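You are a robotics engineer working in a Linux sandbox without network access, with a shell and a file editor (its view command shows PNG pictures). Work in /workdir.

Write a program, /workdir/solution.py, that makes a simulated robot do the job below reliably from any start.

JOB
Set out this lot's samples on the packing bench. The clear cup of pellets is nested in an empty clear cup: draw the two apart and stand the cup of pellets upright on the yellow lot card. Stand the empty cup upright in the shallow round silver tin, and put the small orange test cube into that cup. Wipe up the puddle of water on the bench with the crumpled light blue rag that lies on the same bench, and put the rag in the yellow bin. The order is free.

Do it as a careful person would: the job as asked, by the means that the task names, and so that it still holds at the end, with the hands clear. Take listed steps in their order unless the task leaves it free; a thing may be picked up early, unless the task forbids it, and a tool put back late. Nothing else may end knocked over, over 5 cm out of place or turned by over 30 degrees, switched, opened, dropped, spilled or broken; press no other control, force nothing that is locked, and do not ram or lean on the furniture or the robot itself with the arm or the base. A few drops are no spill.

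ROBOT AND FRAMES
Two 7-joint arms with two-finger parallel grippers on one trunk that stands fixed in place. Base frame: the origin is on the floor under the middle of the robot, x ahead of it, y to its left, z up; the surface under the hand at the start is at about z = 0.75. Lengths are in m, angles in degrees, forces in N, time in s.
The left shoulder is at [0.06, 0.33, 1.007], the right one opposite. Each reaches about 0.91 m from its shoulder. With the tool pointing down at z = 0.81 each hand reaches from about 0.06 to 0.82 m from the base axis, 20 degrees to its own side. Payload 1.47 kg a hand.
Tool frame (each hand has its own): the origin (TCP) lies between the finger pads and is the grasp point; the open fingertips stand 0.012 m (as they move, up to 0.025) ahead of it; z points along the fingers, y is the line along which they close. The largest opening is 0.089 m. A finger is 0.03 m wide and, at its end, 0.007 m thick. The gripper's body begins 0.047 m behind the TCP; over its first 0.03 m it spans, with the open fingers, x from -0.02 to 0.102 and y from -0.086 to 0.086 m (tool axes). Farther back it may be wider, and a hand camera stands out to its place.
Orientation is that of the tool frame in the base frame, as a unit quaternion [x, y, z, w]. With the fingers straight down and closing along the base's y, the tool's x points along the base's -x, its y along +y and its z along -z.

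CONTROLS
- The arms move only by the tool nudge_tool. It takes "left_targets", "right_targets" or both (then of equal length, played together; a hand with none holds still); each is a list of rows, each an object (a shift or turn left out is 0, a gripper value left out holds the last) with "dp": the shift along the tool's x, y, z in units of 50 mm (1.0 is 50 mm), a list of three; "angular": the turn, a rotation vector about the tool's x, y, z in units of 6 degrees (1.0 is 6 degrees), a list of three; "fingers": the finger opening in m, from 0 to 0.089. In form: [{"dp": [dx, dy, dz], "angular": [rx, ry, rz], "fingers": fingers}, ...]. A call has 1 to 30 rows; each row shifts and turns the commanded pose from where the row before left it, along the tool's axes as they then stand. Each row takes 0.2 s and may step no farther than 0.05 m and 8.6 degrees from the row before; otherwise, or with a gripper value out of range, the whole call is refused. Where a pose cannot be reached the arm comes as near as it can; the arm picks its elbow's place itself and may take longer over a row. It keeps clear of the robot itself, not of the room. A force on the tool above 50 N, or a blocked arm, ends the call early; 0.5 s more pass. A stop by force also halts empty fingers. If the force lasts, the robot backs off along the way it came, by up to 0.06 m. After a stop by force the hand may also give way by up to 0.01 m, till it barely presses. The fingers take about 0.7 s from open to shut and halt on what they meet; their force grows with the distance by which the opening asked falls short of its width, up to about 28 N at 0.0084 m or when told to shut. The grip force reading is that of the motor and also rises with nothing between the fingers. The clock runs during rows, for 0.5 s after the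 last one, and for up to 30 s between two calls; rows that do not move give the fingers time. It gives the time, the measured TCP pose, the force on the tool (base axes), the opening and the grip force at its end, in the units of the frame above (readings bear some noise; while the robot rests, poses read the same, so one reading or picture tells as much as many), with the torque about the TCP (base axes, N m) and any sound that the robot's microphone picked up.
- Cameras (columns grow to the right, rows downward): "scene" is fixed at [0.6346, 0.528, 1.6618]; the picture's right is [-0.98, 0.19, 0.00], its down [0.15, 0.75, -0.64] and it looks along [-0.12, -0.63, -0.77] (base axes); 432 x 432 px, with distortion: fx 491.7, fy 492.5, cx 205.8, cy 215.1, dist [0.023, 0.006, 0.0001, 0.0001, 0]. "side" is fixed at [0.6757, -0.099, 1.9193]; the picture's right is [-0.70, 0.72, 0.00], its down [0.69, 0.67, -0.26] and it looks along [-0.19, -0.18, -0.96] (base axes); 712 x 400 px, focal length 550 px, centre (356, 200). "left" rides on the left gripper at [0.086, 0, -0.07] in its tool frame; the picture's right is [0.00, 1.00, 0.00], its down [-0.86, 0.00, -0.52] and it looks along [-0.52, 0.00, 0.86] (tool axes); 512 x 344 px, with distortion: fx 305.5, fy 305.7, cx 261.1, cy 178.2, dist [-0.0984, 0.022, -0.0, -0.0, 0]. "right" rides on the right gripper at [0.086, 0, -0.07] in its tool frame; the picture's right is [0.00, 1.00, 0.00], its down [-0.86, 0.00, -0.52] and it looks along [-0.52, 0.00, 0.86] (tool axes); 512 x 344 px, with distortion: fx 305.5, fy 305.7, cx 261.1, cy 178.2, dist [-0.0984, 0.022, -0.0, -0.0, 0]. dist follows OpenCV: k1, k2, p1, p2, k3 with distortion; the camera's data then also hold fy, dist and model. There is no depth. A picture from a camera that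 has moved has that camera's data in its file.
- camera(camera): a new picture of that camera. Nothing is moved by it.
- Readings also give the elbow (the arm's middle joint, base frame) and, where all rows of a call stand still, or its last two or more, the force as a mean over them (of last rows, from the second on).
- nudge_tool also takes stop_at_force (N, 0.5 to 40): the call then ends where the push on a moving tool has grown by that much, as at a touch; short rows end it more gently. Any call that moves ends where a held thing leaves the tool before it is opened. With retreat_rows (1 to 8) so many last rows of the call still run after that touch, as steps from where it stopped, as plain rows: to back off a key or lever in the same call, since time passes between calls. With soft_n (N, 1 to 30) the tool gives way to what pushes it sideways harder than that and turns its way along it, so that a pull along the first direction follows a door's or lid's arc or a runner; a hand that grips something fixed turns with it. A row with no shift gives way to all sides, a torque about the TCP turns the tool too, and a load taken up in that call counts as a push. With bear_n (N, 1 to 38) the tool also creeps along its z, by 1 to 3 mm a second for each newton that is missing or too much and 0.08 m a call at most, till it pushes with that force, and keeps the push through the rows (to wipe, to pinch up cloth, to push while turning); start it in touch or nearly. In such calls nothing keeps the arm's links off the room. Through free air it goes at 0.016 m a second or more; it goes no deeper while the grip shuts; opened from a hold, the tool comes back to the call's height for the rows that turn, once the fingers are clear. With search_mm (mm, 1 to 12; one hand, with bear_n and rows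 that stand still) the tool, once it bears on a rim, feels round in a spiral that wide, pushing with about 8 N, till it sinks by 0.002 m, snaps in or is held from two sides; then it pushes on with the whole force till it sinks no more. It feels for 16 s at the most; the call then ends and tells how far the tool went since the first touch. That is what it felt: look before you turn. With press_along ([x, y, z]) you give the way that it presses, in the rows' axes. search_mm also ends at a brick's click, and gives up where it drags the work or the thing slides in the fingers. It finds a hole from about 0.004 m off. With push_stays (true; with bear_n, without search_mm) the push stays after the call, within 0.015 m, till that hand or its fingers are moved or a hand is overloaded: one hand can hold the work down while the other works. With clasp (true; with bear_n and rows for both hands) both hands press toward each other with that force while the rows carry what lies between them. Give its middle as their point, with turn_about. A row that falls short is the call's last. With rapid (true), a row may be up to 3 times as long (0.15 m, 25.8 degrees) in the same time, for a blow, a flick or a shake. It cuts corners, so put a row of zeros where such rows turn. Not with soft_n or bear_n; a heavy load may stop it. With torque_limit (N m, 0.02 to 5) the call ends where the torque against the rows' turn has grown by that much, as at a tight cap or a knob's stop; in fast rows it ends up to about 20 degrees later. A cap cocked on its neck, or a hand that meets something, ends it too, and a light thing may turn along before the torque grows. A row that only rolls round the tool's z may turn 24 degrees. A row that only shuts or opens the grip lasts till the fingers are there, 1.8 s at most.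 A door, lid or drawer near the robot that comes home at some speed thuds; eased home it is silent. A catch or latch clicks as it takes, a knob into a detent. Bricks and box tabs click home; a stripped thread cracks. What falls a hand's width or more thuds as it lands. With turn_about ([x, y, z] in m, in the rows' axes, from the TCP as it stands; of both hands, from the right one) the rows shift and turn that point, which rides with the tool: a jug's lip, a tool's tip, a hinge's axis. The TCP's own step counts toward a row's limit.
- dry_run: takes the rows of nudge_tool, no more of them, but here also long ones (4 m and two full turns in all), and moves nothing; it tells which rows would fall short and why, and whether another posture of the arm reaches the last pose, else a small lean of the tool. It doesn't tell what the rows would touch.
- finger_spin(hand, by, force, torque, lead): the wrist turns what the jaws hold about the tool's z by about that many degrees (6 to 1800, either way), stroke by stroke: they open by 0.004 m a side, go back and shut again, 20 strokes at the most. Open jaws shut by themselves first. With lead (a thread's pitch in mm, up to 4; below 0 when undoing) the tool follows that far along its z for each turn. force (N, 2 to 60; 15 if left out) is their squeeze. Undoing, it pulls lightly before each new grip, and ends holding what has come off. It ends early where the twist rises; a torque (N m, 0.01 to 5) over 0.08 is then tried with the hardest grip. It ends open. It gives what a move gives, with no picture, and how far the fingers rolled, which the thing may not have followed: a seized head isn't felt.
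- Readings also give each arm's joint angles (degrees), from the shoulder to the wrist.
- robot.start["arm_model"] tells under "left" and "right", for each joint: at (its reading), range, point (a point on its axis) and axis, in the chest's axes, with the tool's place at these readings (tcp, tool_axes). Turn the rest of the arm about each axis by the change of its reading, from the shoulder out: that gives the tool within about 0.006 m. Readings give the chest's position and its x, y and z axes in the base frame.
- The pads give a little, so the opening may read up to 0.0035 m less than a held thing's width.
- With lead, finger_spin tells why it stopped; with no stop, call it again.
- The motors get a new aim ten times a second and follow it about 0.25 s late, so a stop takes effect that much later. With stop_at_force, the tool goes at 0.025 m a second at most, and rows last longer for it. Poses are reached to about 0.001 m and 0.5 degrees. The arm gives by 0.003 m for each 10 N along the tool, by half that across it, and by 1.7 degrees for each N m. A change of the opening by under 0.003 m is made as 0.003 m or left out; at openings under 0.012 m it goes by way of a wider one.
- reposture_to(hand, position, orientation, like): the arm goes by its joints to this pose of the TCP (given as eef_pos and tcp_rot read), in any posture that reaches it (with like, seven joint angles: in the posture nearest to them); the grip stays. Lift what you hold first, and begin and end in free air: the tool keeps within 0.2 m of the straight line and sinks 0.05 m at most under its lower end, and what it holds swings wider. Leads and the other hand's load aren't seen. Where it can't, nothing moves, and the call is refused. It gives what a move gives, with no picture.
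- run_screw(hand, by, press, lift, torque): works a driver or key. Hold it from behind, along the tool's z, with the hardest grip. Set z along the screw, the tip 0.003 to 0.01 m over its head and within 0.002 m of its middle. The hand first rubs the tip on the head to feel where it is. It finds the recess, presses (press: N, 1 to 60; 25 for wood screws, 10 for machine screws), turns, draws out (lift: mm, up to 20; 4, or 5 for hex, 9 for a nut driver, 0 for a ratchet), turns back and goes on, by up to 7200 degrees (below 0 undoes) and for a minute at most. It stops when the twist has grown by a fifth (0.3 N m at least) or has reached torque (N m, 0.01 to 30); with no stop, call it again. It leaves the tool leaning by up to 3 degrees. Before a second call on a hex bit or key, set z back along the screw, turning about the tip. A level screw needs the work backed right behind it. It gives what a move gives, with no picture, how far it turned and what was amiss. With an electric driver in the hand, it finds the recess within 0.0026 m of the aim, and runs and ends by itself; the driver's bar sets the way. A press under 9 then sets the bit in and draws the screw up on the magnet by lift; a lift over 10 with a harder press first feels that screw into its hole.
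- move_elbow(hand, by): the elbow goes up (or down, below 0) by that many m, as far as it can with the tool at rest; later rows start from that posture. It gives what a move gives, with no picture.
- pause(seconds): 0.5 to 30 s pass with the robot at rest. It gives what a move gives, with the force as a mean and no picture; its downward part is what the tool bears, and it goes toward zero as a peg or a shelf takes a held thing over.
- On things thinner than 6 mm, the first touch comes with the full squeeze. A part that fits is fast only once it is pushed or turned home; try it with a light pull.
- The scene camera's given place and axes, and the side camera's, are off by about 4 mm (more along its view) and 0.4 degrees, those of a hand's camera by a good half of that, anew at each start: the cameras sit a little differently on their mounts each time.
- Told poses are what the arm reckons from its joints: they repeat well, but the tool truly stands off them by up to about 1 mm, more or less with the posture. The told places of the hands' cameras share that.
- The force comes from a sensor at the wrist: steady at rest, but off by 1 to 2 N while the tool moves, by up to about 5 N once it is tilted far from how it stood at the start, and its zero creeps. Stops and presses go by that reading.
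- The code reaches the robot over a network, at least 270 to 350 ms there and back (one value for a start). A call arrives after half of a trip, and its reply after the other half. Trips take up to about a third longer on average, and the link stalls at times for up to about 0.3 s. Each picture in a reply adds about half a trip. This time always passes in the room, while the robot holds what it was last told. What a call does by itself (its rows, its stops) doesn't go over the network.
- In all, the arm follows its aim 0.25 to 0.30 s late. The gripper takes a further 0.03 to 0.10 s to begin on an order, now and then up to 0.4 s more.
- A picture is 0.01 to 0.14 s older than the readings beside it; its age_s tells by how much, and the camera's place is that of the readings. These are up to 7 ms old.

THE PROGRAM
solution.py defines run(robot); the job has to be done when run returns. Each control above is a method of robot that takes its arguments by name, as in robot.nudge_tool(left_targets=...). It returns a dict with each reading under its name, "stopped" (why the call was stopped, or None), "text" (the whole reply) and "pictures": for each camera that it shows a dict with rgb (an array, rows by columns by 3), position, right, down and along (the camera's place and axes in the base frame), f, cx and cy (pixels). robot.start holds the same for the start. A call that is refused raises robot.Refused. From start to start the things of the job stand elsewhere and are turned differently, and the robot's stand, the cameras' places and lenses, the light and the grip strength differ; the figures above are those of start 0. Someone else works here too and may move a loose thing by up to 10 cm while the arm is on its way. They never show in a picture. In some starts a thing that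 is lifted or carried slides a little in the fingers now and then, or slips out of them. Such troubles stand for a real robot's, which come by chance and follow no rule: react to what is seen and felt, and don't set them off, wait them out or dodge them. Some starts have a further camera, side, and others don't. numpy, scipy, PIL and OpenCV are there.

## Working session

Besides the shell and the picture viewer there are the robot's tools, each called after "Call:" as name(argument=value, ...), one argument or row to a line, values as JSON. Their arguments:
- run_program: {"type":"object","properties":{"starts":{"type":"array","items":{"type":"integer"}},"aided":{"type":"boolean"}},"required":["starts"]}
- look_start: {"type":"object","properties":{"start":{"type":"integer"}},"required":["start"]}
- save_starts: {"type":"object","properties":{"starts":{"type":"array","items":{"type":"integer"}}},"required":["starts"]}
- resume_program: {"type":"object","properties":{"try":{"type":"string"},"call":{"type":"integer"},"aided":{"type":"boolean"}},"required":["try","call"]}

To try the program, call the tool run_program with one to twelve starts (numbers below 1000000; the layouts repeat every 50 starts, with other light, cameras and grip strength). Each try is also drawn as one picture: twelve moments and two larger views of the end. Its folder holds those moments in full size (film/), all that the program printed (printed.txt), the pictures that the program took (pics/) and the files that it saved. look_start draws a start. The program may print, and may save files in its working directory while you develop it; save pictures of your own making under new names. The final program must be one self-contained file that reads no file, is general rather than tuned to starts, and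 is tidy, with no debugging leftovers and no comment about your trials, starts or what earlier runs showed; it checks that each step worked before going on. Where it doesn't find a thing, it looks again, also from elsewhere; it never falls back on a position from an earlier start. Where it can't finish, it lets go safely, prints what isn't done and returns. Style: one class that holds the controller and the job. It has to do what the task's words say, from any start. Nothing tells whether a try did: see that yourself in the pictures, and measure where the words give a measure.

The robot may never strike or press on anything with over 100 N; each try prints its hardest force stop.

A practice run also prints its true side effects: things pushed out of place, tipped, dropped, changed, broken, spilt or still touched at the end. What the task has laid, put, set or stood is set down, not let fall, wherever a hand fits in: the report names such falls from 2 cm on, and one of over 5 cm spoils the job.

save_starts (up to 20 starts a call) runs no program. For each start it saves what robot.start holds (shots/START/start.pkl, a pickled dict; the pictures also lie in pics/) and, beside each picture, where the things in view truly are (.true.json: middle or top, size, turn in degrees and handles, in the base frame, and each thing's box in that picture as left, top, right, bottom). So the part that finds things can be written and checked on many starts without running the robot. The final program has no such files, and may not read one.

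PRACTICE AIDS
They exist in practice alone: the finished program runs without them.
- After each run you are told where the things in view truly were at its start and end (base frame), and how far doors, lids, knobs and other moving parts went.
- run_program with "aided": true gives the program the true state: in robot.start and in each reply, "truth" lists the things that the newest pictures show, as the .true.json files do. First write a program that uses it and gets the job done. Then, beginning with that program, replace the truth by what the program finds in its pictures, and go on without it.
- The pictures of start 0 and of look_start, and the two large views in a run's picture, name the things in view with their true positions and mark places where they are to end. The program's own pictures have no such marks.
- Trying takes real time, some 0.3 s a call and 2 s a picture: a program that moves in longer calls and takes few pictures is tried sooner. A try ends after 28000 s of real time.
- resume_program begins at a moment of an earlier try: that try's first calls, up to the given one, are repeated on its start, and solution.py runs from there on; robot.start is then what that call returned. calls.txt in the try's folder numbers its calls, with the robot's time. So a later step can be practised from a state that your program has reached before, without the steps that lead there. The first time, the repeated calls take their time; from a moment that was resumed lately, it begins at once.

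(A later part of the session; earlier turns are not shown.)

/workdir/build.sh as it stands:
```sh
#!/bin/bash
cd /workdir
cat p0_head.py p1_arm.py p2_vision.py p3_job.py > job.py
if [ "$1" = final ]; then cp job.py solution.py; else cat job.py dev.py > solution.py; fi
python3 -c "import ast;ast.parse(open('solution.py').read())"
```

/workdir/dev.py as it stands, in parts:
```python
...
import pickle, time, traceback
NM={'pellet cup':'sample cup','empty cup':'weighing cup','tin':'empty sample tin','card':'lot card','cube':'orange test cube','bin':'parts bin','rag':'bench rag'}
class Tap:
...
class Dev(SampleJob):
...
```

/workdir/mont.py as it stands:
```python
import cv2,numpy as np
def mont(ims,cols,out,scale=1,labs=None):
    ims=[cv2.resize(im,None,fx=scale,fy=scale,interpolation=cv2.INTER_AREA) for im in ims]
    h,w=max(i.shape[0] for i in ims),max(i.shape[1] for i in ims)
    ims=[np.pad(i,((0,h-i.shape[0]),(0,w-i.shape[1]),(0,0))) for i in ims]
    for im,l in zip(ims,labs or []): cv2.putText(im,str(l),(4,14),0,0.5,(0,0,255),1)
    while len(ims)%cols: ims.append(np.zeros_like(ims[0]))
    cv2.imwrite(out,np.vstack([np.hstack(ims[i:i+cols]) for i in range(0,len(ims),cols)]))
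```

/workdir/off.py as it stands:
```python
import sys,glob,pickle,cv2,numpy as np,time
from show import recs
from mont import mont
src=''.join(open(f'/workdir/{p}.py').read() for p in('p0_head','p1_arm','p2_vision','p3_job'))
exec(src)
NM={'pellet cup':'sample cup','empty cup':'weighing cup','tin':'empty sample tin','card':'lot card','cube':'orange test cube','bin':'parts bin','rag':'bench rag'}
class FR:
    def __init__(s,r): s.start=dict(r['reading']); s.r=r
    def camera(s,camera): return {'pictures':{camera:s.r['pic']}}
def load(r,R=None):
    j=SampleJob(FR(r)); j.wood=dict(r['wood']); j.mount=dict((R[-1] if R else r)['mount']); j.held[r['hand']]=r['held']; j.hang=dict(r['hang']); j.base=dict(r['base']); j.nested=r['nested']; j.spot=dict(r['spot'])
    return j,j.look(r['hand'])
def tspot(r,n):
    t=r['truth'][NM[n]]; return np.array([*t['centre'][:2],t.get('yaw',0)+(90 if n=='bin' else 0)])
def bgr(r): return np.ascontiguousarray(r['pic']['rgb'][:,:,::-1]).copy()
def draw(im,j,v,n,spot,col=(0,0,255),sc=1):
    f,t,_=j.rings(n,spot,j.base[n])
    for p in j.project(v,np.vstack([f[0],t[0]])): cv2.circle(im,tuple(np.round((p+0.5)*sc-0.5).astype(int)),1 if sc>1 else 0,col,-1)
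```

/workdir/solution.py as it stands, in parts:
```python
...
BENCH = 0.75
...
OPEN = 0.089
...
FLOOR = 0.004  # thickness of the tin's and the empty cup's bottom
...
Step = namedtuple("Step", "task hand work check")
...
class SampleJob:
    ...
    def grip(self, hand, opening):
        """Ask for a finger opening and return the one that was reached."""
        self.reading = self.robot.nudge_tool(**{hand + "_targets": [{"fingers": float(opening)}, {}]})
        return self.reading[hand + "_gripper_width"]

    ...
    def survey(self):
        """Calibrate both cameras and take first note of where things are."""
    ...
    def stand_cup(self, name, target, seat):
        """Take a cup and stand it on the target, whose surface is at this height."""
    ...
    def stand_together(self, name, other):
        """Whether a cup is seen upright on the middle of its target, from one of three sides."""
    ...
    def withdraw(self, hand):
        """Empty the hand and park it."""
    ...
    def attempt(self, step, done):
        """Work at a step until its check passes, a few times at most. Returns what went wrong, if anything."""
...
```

Call:
run_program(
  starts=[578929,63705],
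)

```text
start 578929: the program ran to its end; ended at 318 s after 158 calls; force stops 0; side effects: none; picture: runs/026_start578929/film.png
truly, at the start (base frame, m): sample cup middle [0.4, -0.08, 0.799], turned -90.0 degrees; lot card middle [0.332, 0.169, 0.75], turned 140.0 degrees; weighing cup middle [0.4, -0.08, 0.79], turned -90.0 degrees; empty sample tin middle [0.392, 0.386, 0.761], turned -127.0 degrees; orange test cube middle [0.308, 0.016, 0.76], turned -62.0 degrees; bench rag middle [0.748, -0.479, 0.759], its own corners [[0.711, -0.428, 0.751], [0.692, -0.504, 0.751], [0.793, -0.516, 0.751], [0.804, -0.476, 0.752]], 33% lying open; parts bin middle [0.424, -0.228, 0.787], turned -40.0 degrees; bagged spool middle [0.61, 0.04, 0.781], turned -70.0 degrees; desiccant sachet middle [0.55, -0.13, 0.753]; mailer box middle [0.625, 0.33, 0.783], turned -90.0 degrees; mailer box lid middle [0.773, 0.33, 0.918], turned to 115.0 degrees (shut 0.0, open 150.0); desiccant sachet middle [0.64, -0.13, 0.753]; desiccant sachet middle [0.55, -0.2, 0.753]; mailer box tuck flap middle [0.835, 0.33, 1.037], turned to -0.0 degrees (shut 90.0, open 0.0)
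truly, at the end (base frame, m): sample cup middle [0.333, 0.169, 0.796], turned -60.0 degrees; lot card middle [0.332, 0.169, 0.75], turned 140.0 degrees; weighing cup middle [0.391, 0.385, 0.794], turned -34.0 degrees; empty sample tin middle [0.392, 0.386, 0.761], turned -127.0 degrees; orange test cube middle [0.39, 0.382, 0.768], turned -60.0 degrees; bench rag middle [0.418, -0.23, 0.773], its own corners [[0.455, -0.216, 0.754], [0.413, -0.223, 0.754], [0.388, -0.226, 0.754], [0.423, -0.256, 0.792]], 19% lying open; parts bin middle [0.424, -0.228, 0.787], turned -40.0 degrees; desiccant carton middle [0.45, -0.655, 0.842], turned -93.0 degrees; code scanner scan button middle [0.55, 0.54, 0.829], slid to -0.0 (shut 0.0, open 0.005); mailer box middle [0.625, 0.33, 0.783], turned -90.0 degrees
truly, parts that move: mailer box lid turns from 0 (shut) to 150 (open) degrees: 115 at the start, 110 to 115 on the way, 115 at the end; mailer box tuck flap turns from 90 (shut) to 0 (open) degrees: -0 at the start, -0 to -0 on the way, -0 at the end; code scanner scan button slides from 0 (shut) to 5 (open) mm: -0 at the start, -0 to -0 on the way, -0 at the end; code scanner power switch turns from 0 (shut) to 50 (open) degrees: 50 at the start, 50 to 50 on the way, 50 at the end; mailer box lid turns from 0 (shut) to 150 (open) degrees: 110 at the start, 110 to 110 on the way, 110 at the end; mailer box lid turns from 0 (shut) to 150 (open) degrees: 110.3 at the start, 110.3 to 110.3 on the way, 110.3 at the end
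Done: stand the cup of pellets on the card.
Done: stand the empty cup in the tin.
Done: put the cube into the empty cup.
Done: wipe up the puddle.
Done: put the rag in the bin.

start 63705: the program ran to its end; ended at 299 s after 159 calls; force stops 0; side effects: none; picture: runs/026_start63705/film.png
truly, at the start (base frame, m): sample cup middle [0.4, -0.08, 0.799], turned -90.0 degrees; lot card middle [0.296, -0.029, 0.75], turned 91.0 degrees; weighing cup middle [0.4, -0.08, 0.79], turned -90.0 degrees; empty sample tin middle [0.364, 0.345, 0.761], turned 107.0 degrees; orange test cube middle [0.258, 0.245, 0.76], turned 34.0 degrees; bench rag middle [0.748, -0.479, 0.759], its own corners [[0.711, -0.428, 0.751], [0.692, -0.504, 0.751], [0.793, -0.516, 0.751], [0.804, -0.476, 0.752]], 33% lying open; parts bin middle [0.317, -0.228, 0.787], turned 50.0 degrees; bagged spool middle [0.61, 0.04, 0.781], turned -70.0 degrees; desiccant sachet middle [0.55, -0.2, 0.753]; desiccant sachet middle [0.55, -0.13, 0.753]; desiccant sachet middle [0.64, -0.2, 0.753]; desiccant sachet middle [0.64, -0.13, 0.753]; desiccant carton middle [0.45, -0.655, 0.842], turned -93.0 degrees
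truly, at the end (base frame, m): sample cup middle [0.297, -0.03, 0.796], turned -90.0 degrees; lot card middle [0.296, -0.029, 0.75], turned 91.0 degrees; weighing cup middle [0.364, 0.343, 0.794], turned -31.0 degrees; empty sample tin middle [0.364, 0.345, 0.761], turned 107.0 degrees; orange test cube middle [0.364, 0.342, 0.768], turned 15.0 degrees; bench rag middle [0.325, -0.229, 0.763], its own corners [[0.309, -0.193, 0.754], [0.303, -0.207, 0.754], [0.349, -0.277, 0.759], [0.386, -0.228, 0.754]], 41% lying open; parts bin middle [0.316, -0.229, 0.787], turned 50.0 degrees; desiccant carton middle [0.45, -0.655, 0.842], turned -93.0 degrees; code scanner scan button middle [0.55, 0.54, 0.829], slid to -0.0 (shut 0.0, open 0.005); mailer box middle [0.625, 0.33, 0.783], turned -90.0 degrees
truly, parts that move: code scanner scan button slides from 0 (shut) to 5 (open) mm: -0 at the start, -0 to -0 on the way, -0 at the end; mailer box lid turns from 0 (shut) to 150 (open) degrees: 115 at the start, 110 to 115 on the way, 115 at the end; code scanner power switch turns from 0 (shut) to 50 (open) degrees: 50 at the start, 50 to 50 on the way, 50 at the end; mailer box lid turns from 0 (shut) to 150 (open) degrees: 110 at the start, 110 to 110 on the way, 110 at the end; mailer box lid turns from 0 (shut) to 150 (open) degrees: 110.3 at the start, 110.3 to 110.3 on the way, 110.3 at the end
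Done: stand the cup of pellets on the card.
Done: stand the empty cup in the tin.
Done: put the cube into the empty cup.
Done: wipe up the puddle.
Done: put the rag in the bin.
```

```bash
cd /workdir && sed -i "s/^NM={'pellet cup'/NM={'fallen cup':'weighing cup','pellet cup'/" dev.py off.py && cat > h_resume.py <<'E'


# ======================= harness: start with the empty cup fallen (development only) =======================
def run(robot):
    d=Dev(robot); d.nested=False; d.troubled=True; d.base['pellet cup']=BENCH+0.001; d.nest=d.spot['empty cup']=np.array([0.4,-0.08,0])
    try:
        d.grip('left',OPEN); d.survey()
        print('RESULT',d.attempt(Step('cup','left',lambda:d.stand_cup('empty cup','tin',BENCH+FLOOR),lambda:d.stand_together('tin','empty cup')),False) or 'ok')
        d.withdraw('left')
    finally: pickle.dump(d.recs,open('recs.pkl','wb'))
E
./build.sh && cat h_resume.py >> solution.py
```

```text
(no output)
```

Call:
resume_program(
  try="023_start578929",
  call=48,
  aided=true,
)

```text
start 578929: the program ran to its end; ended at 304 s after 102 calls; force stops 0; side effects: none; picture: runs/027_start578929/film.png
truly, at the start (base frame, m): sample cup middle [0.4, -0.08, 0.799], turned -90.0 degrees; lot card middle [0.332, 0.169, 0.75], turned 140.0 degrees; weighing cup middle [0.4, -0.08, 0.79], turned -90.0 degrees; empty sample tin middle [0.392, 0.386, 0.761], turned -127.0 degrees; orange test cube middle [0.308, 0.016, 0.76], turned -62.0 degrees; bench rag middle [0.748, -0.479, 0.759], its own corners [[0.711, -0.428, 0.751], [0.692, -0.504, 0.751], [0.793, -0.516, 0.751], [0.804, -0.476, 0.752]], 33% lying open; parts bin middle [0.424, -0.228, 0.787], turned -40.0 degrees; bagged spool middle [0.61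, 0.04, 0.781], turned -70.0 degrees; desiccant sachet middle [0.55, -0.13, 0.753]; mailer box middle [0.625, 0.33, 0.783], turned -90.0 degrees; mailer box lid middle [0.773, 0.33, 0.918], turned to 115.0 degrees (shut 0.0, open 150.0); desiccant sachet middle [0.64, -0.13, 0.753]; desiccant sachet middle [0.55, -0.2, 0.753]; mailer box tuck flap middle [0.835, 0.33, 1.037], turned to -0.0 degrees (shut 90.0, open 0.0)
truly, at the end (base frame, m): sample cup middle [0.333, 0.168, 0.796], turned -64.0 degrees; lot card middle [0.332, 0.169, 0.75], turned 140.0 degrees; weighing cup middle [0.393, 0.384, 0.794], turned -89.0 degrees; empty sample tin middle [0.392, 0.386, 0.761], turned -127.0 degrees; orange test cube middle [0.308, 0.016, 0.76], turned -62.0 degrees; bench rag middle [0.748, -0.479, 0.759], its own corners [[0.711, -0.428, 0.751], [0.692, -0.504, 0.751], [0.793, -0.516, 0.751], [0.804, -0.476, 0.752]], 33% lying open; parts bin middle [0.424, -0.228, 0.787], turned -40.0 degrees; desiccant carton middle [0.45, -0.655, 0.842], turned -93.0 degrees; code scanner scan button middle [0.55, 0.54, 0.829], slid to -0.0 (shut 0.0, open 0.005); mailer box middle [0.625, 0.33, 0.783], turned -90.0 degrees
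truly, parts that move: mailer box lid turns from 0 (shut) to 150 (open) degrees: 115 at the start, 115 to 115 on the way, 115 at the end; mailer box tuck flap turns from 90 (shut) to 0 (open) degrees: -0 at the start, -0 to -0 on the way, -0 at the end; code scanner scan button slides from 0 (shut) to 5 (open) mm: -0 at the start, -0 to -0 on the way, -0 at the end; code scanner power switch turns from 0 (shut) to 50 (open) degrees: 50 at the start, 50 to 50 on the way, 50 at the end
Trying again to cup (the fallen cup is no longer under the hand).
RESULT ok
```

```bash
cd /workdir && grep -E "see (fallen|empty)|turn|SETBACK|stop_at|dry|w 0.0[67]" runs/027_start578929/log.txt | cut -c1-150 | awk 'NR<=48'
```

```text
[14 120s] see fallen cup in 14 NO  [0.28 0.44] cpu 0.2
[14 120s] see fallen cup in 14 [ 4.63e-01 -2.30e-03  7.25e+01] err [-0.  -0.3] [0.96 0.99] cpu 4.9
[16 128s] see fallen cup in 16 [ 4.627e-01 -1.800e-03  7.370e+01] err [-0.3  0.2] [0.95 0.99] cpu 0.6
[20 133s] see fallen cup in 20 [ 4.625e-01 -2.300e-03  7.130e+01] err [-0.5 -0.3] [0.94 0.97] cpu 0.6
[21 133s] turn fallen cup [251.   0.]
[25 149s] see fallen cup in 25 [ 4.64e-01 -2.50e-03  6.69e+01] err [ 1.  -0.5] [0.64 0.93] cpu 1.9
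[27 157s]    left 18 {'stop_at_force': 2.0} [0.4549, -0.0279, 0.7914] F [0.1, 0.1, 0.2] w 0.0888 g 0.1 q7 109.7 ez 1.25  
[28 157s] see fallen cup in 28 [ 4.632e-01 -2.500e-03  7.250e+01] err [ 0.2 -0.5] [0.78 0.81] cpu 1.4
[29 161s]    left 2  [0.4551, -0.0284, 0.7922] F [-0.4, 0.4, 2.6] w 0.0677 g 17.0 q7 110.0 ez 1.25  
[30 165s]    left 17  [0.4555, -0.0275, 0.9555] F [0.1, -0.2, -0.4] w 0.0667 g 14.5 q7 112.0 ez 1.28  
[31 165s] turn fallen cup [ 25. -42.]
[32 168s]    left 10  [0.3746, -0.0912, 0.9551] F [0.3, 0.1, -0.2] w 0.0667 g 14.7 q7 77.9 ez 1.28  
[33 170s]    left 5  [0.375, -0.0898, 0.8321] F [0.2, 0.0, 0.1] w 0.0667 g 14.5 q7 77.1 ez 1.26  
[34 176s]    left 27 {'stop_at_force': 1.2} [0.3749, -0.0902, 0.7932] F [0.3, -0.1, 0.1] w 0.0667 g 14.8 q7 77.1 ez 1.25 stopped in row 23 (left hand)
[39 192s] see fallen cup in 39 [ 0.407  -0.0788 25.    ] err [0.  0.3] [0.93 0.99] cpu 0.6
[43 195s] see fallen cup in 43 [ 0.4063 -0.0788 23.1   ] err [-0.7  0.3] [0.93 1.  ] cpu 0.6
[44 195s] turn fallen cup [23.  0.]
[47 202s] see fallen cup in 47 [ 0.4065 -0.0788 23.2   ] err [-0.5  0.3] [0.84 1.  ] cpu 1.2
[48 208s]    left 18 {'stop_at_force': 2.0} [0.4311, -0.069, 0.7903] F [0.2, -0.1, 0.0] w 0.0888 g 0.1 q7 -107.3 ez 1.24  
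[49 208s] see fallen cup in 49 [ 0.4175 -0.074  26.2   ] err [10.5  5. ] [0.49 1.  ] cpu 1.2
[49 208s] SETBACK ('the fallen cup is no longer under the hand',)
[53 217s] see fallen cup in 53 [ 0.407  -0.0785 25.    ] err [0.  0.5] [0.93 1.  ] cpu 0.6
[57 220s] see fallen cup in 57 [ 0.4063 -0.0788 23.1   ] err [-0.7  0.3] [0.93 1.  ] cpu 0.6
[58 220s] turn fallen cup [ 23. -42.]
[61 227s] see fallen cup in 61 [ 0.4068 -0.079  24.4   ] err [-0.2  0. ] [0.81 0.92] cpu 1.7
[62 234s]    left 18 {'stop_at_force': 2.0} [0.4314, -0.0679, 0.7911] F [0.0, 0.3, 0.2] w 0.0888 g 0.1 q7 -136.8 ez 1.18  
[63 234s] see fallen cup in 63 [ 0.4085 -0.0775 26.9   ] err [1.5 1.5] [0.56 0.95] cpu 1.1
[64 236s]    left 2  [0.4318, -0.0677, 0.792] F [1.3, 0.7, 2.6] w 0.0749 g 27.3 q7 -136.8 ez 1.18  
[65 241s]    left 17  [0.4319, -0.0673, 0.9547] F [0.1, 0.1, -0.3] w 0.0749 g 28.0 q7 -127.0 ez 1.22  
[66 241s] turn fallen cup [-45.  42.]
[67 247s]    left 23  [0.4005, -0.0797, 0.9547] F [0.3, 0.0, -0.5] w 0.0749 g 28.6 q7 -140.1 ez 1.30  
[68 249s]    left 4  [0.4007, -0.0799, 0.8567] F [0.4, -0.5, 0.1] w 0.0749 g 28.5 q7 -55.8 ez 1.28  
[69 254s]    left 27 {'stop_at_force': 1.2} [0.4, -0.0798, 0.8199] F [0.2, 0.0, 0.1] w 0.0749 g 28.1 q7 -47.5 ez 1.27 stopped in row 22 (left hand): t
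[73 261s] see fallen cup in 73 [ 0.4012 -0.0855  0.    ] err [-0.8 -0.5] [0.54 0.66] cpu 0.5
[75 263s] see empty cup in 75 [ 0.401  -0.0853  0.    ] err [-1.  -0.3] [0.96 0.97] cpu 0.0
[76 263s] turn empty cup [-45.   0.]
[78 266s] see empty cup in 78 [ 0.4015 -0.0845  0.    ] err [-0.5  0.5] [0.98 0.87] cpu 0.1
[81 269s] see empty cup in 81 [ 0.401  -0.0845  0.    ] err [-1.   0.5] [0.86 0.79] cpu 0.1
[82 272s]    left 7 {'stop_at_force': 2.0} [0.4012, -0.0838, 0.8236] F [0.2, -0.1, -0.1] w 0.0888 g 0.0 q7 -166.2 ez 1.25  
[83 272s] see empty cup in 83 [ 0.4028 -0.0838  0.    ] err [0.7 1.3] [0.77 0.7 ] cpu 0.1
[84 274s]    left 2  [0.4012, -0.0845, 0.8247] F [-0.4, 0.2, 2.7] w 0.0751 g 15.8 q7 -166.2 ez 1.25  
[85 278s]    left 13  [0.4009, -0.0843, 0.9546] F [0.2, -0.1, -0.3] w 0.0751 g 14.8 q7 -169.7 ez 1.28  
[86 282s]    left 17  [0.3887, 0.3825, 0.9804] F [0.1, -0.2, -0.3] w 0.0751 g 15.5 q7 -160.8 ez 1.29  
[88 282s] turn tin [15.  0.]
[89 284s]    left 2  [0.389, 0.3839, 0.9548] F [0.2, 0.0, -0.2] w 0.0751 g 15.1 q7 -169.8 ez 1.29  
[90 286s]    left 1  [0.3918, 0.3831, 0.9391] F [0.3, 0.0, -0.2] w 0.0751 g 14.5 q7 -169.7 ez 1.29  
[92 287s]    left 1  [0.3914, 0.3844, 0.9387] F [0.2, 0.1, -0.2] w 0.0751 g 15.0 q7 -169.9 ez 1.29  
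[93 289s]    left 6  [0.3919, 0.3841, 0.8742] F [0.1, -0.2, 0.0] w 0.0751 g 15.4 q7 -170.1 ez 1.30  
```

View /workdir/runs/027_start578929/film.png

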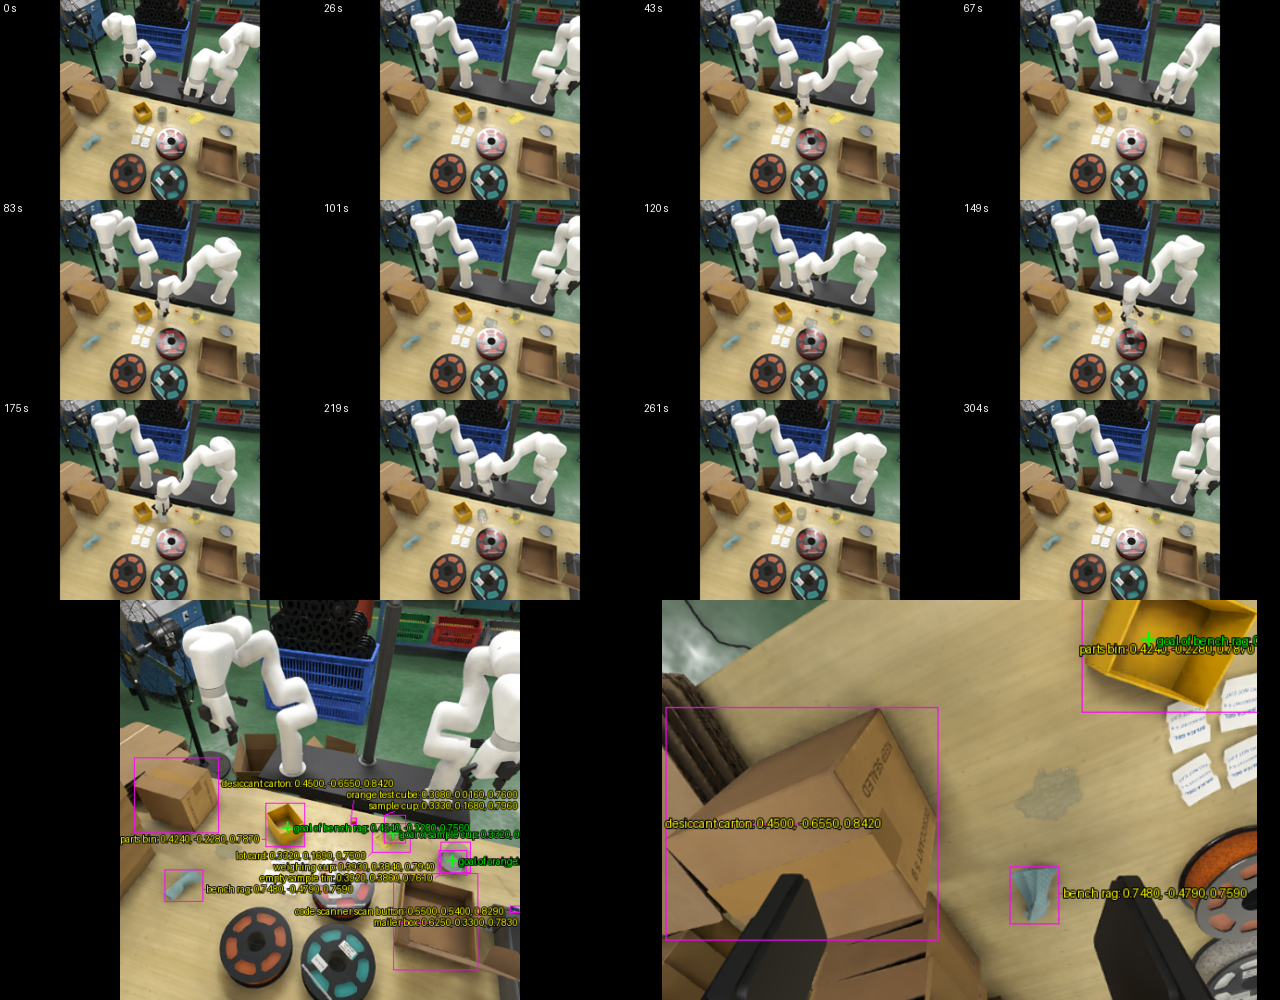

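```bash
cd /workdir && ls && wc -l p*.py dev.py h_resume.py inject.py && cat build.sh && cat p0_head.py p1_arm.py
```

```text
bak
build.sh
cams.py
chk.py
dev.py
e1.py
e2.py
e3.py
e4.py
e5.py
e6.py
e7.py
fing.py
geo.py
geomfit.py
h_resume.py
inject.py
job.py
lg.sh
lib.py
mk.sh
mont.py
off.py
offl.py
p0_head.py
p1_arm.py
p2_vision.py
p3_job.py
pick.py
pics
pm.py
runs
shots
show.py
sl.py
sm.py
solution.py
start0
stats.py
summ.py
t1.py
t10.py
t11.py
t12.py
t13.py
t14.py
t2.py
t3.py
t4.py
t5.py
t6.py
t7.py
t8.py
t9.py
truth.py
v
woodcol.py
   83 p0_head.py
  126 p1_arm.py
  287 p2_vision.py
  544 p3_job.py
   11 pick.py
   10 pm.py
   57 dev.py
   10 h_resume.py
   34 inject.py
 1162 total
#!/bin/bash
cd /workdir
cat p0_head.py p1_arm.py p2_vision.py p3_job.py > job.py
if [ "$1" = final ]; then cp job.py solution.py; else cat job.py dev.py > solution.py; fi
python3 -c "import ast;ast.parse(open('solution.py').read())"
"""Set out a lot's samples on the packing bench and wipe up a puddle.

The left hand parts the cups, stands them on the card and in the tin and puts
the cube in the empty cup. The right hand wipes and bins the rag. Everything is
found in the hand cameras' pictures, and found again just before it is touched.

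A pose is (x, y, z, yaw, pitch): the TCP in the base frame, in m, and the turn
of the downward tool in degrees. At yaw 0 the camera looks along the base's x;
a positive pitch swings the fingers away from the camera.
"""
from collections import namedtuple
from types import SimpleNamespace

import cv2
import numpy as np
from scipy import ndimage
from scipy.spatial.transform import Rotation

BENCH = 0.75
SHOULDER = {"left": np.array([0.06, 0.33]), "right": np.array([0.06, -0.33])}
SIDE = {"left": 1, "right": -1}
OPEN = 0.089
CELL = 0.002  # side of a cell in a plan view of the bench

# Half sizes in m. A round thing has a radius at its foot and one at its top, a
# box has a half length and a half width.
Shape = namedtuple("Shape", "round a b height")
SHAPES = {
    "pellet cup": Shape(True, 0.0285, 0.0338, 0.090),
    "empty cup": Shape(True, 0.032, 0.0395, 0.080),
    "fallen cup": Shape(False, 0.040, 0.0355, 0.071),  # the empty cup on its side; its yaw is that of its mouth
    "tin": Shape(True, 0.0415, 0.046, 0.023),
    "card": Shape(False, 0.0635, 0.038, 0.001),
    "cube": Shape(False, 0.010, 0.010, 0.020),
    "bin": Shape(False, 0.060, 0.050, 0.075),
}
CUPS = ("pellet cup", "empty cup")
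FLOOR = 0.004  # thickness of the tin's and the empty cup's bottom
# The opening that clears a thing, and how far the fingertips go below its top.
WIDE = {"pellet cup": OPEN, "empty cup": OPEN, "fallen cup": OPEN, "cube": 0.04, "rag": 0.065}
HOLD_DEPTH = {"pellet cup": 0.012, "empty cup": 0.022, "fallen cup": 0.048, "cube": 0.009}
SQUEEZE = 0.009  # how far the opening asked lies under its width
CLOTH = 0.0008  # the least opening of shut fingers with cloth between them
LEAN = 42  # half of the swing that stands a fallen cup up
END = 0.027  # how far from its middle a fallen cup is gripped

# Where each hand looks when it searches the bench.
LOOKOUTS = {
    "left": [(0.35, 0.30), (0.35, -0.02), (0.36, 0.52), (0.50, 0.12), (0.25, 0.12), (0.30, -0.18)],
    "right": [(0.38, -0.24), (0.66, -0.42), (0.62, -0.20), (0.35, -0.02), (0.40, -0.42)],
}
PARKED = {"left": (0.36, 0.36, 1.10, 25, 0), "right": (0.38, -0.44, 1.12, -25, 0)}

Step = namedtuple("Step", "task hand work check")


class Setback(Exception):
    """A step did not work out and may be tried again."""


class SampleJob:
    """Controls the robot and does the job."""

    def __init__(self, robot):
        self.robot = robot
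        self.reading = robot.start
        self.aim = {hand: self.measured(hand) for hand in SIDE}
        self.mount = {hand: np.zeros(3) for hand in SIDE}  # camera shifts in the tool frames
        self.wood = {}  # the bench's colour in each hand camera
        self.held = dict.fromkeys(SIDE)
        self.taken_at = {}  # the pose at which each hand took what it holds
        self.spot = {}  # (x, y, yaw) of each thing as last seen
        self.base = dict.fromkeys(SHAPES, BENCH)  # height of each thing's foot
        self.base["pellet cup"] += FLOOR
        self.hang = {}  # how far a held thing's foot is below the TCP
        self.nested = True
        self.nest = None  # where the nested cups stood
        self.troubled = False  # whether there has been a setback, after which a cup may have fallen over
        self.tipped = False  # whether the empty cup was last seen on its side
        self.tried = []  # the poses from which the present step has gone at things
        self.puddle = None  # plan cells of the water as first seen
        self.wet = []  # patches of it that were left after the last wipe

    # ----------------------------------------------------------------- arms

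    def measured(self, hand):
        return (np.array(self.reading[hand + "_eef_pos"]),
                Rotation.from_quat(self.reading[hand + "_tcp_rot"]))

    @staticmethod
    def attitude(yaw, pitch):
        return Rotation.from_euler("ZY", [yaw, 180 - pitch], degrees=True)

    @staticmethod
    def bearing(hand, point):
        """Direction in degrees and distance of a point from the hand's shoulder, seen from above."""
        x, y = np.asarray(point[:2]) - SHOULDER[hand]
        return np.degrees(np.arctan2(y, x)), np.hypot(x, y)

    def easy_yaw(self, hand, point):
        """The yaw nearest to facing away from the shoulder that the wrist allows with room to spare."""
        return self.bearing(hand, point)[0] + SIDE[hand] * 15

    def pose(self, hand):
        """The commanded pose, its yaw counted the way the wrist has turned."""
        position, rotation = self.aim[hand]
        x_axis, y_axis, z_axis = rotation.as_matrix().T
        wrist = self.bearing(hand, position)[0] + SIDE[hand] * (self.reading[hand + "_joint angles"][6] + 165)
        yaw = wrist + (np.degrees(np.arctan2(-y_axis[0], y_axis[1])) - wrist + 180) % 360 - 180
        return np.array([*position, yaw, np.degrees(np.arctan2(-x_axis[2], -z_axis[2]))])

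    def rows(self, hand, poses):
        """The rows that lead the hand through these poses, and the aim that they leave."""
        position, rotation = self.aim[hand]
        rows = []
        for pose in poses:
            turned = self.attitude(*pose[3:])
            rows.append({"dp": (rotation.inv().apply(pose[:3] - position) / 0.05).tolist(),
                         "angular": ((rotation.inv() * turned).as_rotvec(degrees=True) / 6).tolist()})
            position, rotation = pose[:3], turned
        return rows, (position, rotation)

    def play(self, hand, poses, fingers=None, **options):
        """Run one row per pose. Returns whether a touch that was asked for ended them."""
        rows, aim = self.rows(hand, poses)
        if fingers is not None:
            rows[0]["fingers"] = float(fingers)
        self.reading = self.robot.nudge_tool(**{hand + "_targets": rows}, **options)
        position, rotation = self.measured(hand)
        stopped = self.reading["stopped"]
        miss = np.linalg.norm(position - aim[0])
        on_aim = not stopped and miss < 0.002 and (rotation.inv() * aim[1]).magnitude() < 0.02
        self.aim[hand] = aim if on_aim else (position, rotation)
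        if stopped and "as much as was asked" not in stopped:
            raise Setback(stopped)
        if not stopped and miss > 0.02:
            raise Setback(f"the {hand} arm does not reach far enough")
        return bool(stopped)

    def move(self, hand, goal, speed=0.22, **options):
        """Go straight to a pose, easing in and out, at no more than this speed in m/s."""
        start, goal = self.pose(hand), np.array(goal, float)
        way = goal - start
        count = max(np.linalg.norm(way[:3]) / (0.2 * speed), np.linalg.norm(way[3:]) / 7.5)
        count = max(1, int(np.ceil(count * np.pi / 2)))
        if count > 30:
            return (self.move(hand, start + way / 2, speed, **options)
                    or self.move(hand, goal, speed, **options))
        shares = (1 - np.cos(np.pi * np.arange(1, count + 1) / count)) / 2
        return self.play(hand, start + shares[:, None] * way, **options)

    def lift(self, hand, z, speed=0.22):
        """Go straight up to at least this height."""
        pose = self.pose(hand)
        if pose[2] < z - 0.002:
            pose[2] = z
            self.move(hand, pose, speed)

    def travel(self, hand, goal, speed=0.22, **options):
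        """Go to a pose by a way that passes over everything that stands on the bench."""
        goal = np.array(goal, float)
        level = BENCH + (0.15 if self.held[hand] in (None, "cube") else 0.205)
        self.lift(hand, level, speed)
        self.move(hand, [*goal[:2], max(goal[2], level), *goal[3:]], speed, **options)
        if goal[2] < level:
            self.move(hand, goal, speed)

    def settle(self, hand, place):
        """Go level to a nearby (x, y), taking out what the arm falls short by."""
        for _ in range(2):
            error = place[:2] - self.measured(hand)[0][:2]
            if np.linalg.norm(error) < 0.0012:
                return
            self.move(hand, self.pose(hand) + (*error, 0, 0, 0), 0.05)

    def lower(self, hand, z, force, speed=0.02):
        """Go straight down to this height at most. Returns whether the hand touched something."""
        start = self.pose(hand)
        goal = np.array([*start[:2], z, *start[3:]])
        count = int(np.clip(np.ceil(abs(start[2] - z) / (0.2 * speed)), 1, 30))
        return self.play(hand, np.linspace(start, goal, count + 1)[1:], stop_at_force=force)

    def grip(self, hand, opening):
        """Ask for a finger opening and return the one that was reached."""
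        self.reading = self.robot.nudge_tool(**{hand + "_targets": [{"fingers": float(opening)}, {}]})
        return self.reading[hand + "_gripper_width"]

    def reachable(self, hand, goal):
        poses = np.linspace(self.pose(hand), goal, 13)[1:]
        return "short" not in self.robot.dry_run(**{hand + "_targets": self.rows(hand, poses)[0]})["text"]

    @staticmethod
    def fingertip(opening):
        """How far the fingertips stand ahead of the TCP; their links swing forward as they close."""
        return np.sqrt(0.055 ** 2 - (opening / 2 - 0.009) ** 2) - 0.030

    def finger_points(self, opening):
        """Corner points of both fingers in the tool frame."""
        tip, pad = self.fingertip(opening), opening / 2
        profile = [(0, 0), (0.007, 0), (0.013, 0.012), (0.017, 0.046), (0.045, 0.07), (0, 0.07)]
        return np.array([[(x, side * (pad + out), tip - back) for out, back in profile for x in (-0.015, 0.015)]
                         for side in (-1, 1)])

    def hand_points(self, opening):
        """Points on the outside of fingers, gripper body and camera in the tool frame."""
        body = [(x, y, -0.048) for x in (-0.027, 0.027) for y in (-0.053, -0.026, 0, 0.026, 0.053)]
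        fittings = [(x, y, z) for x, z in ((0.107, -0.078), (0.086, -0.063), (-0.06, -0.08)) for y in (-0.017, 0.017)]
        return np.vstack([*self.finger_points(opening), body, fittings])
```

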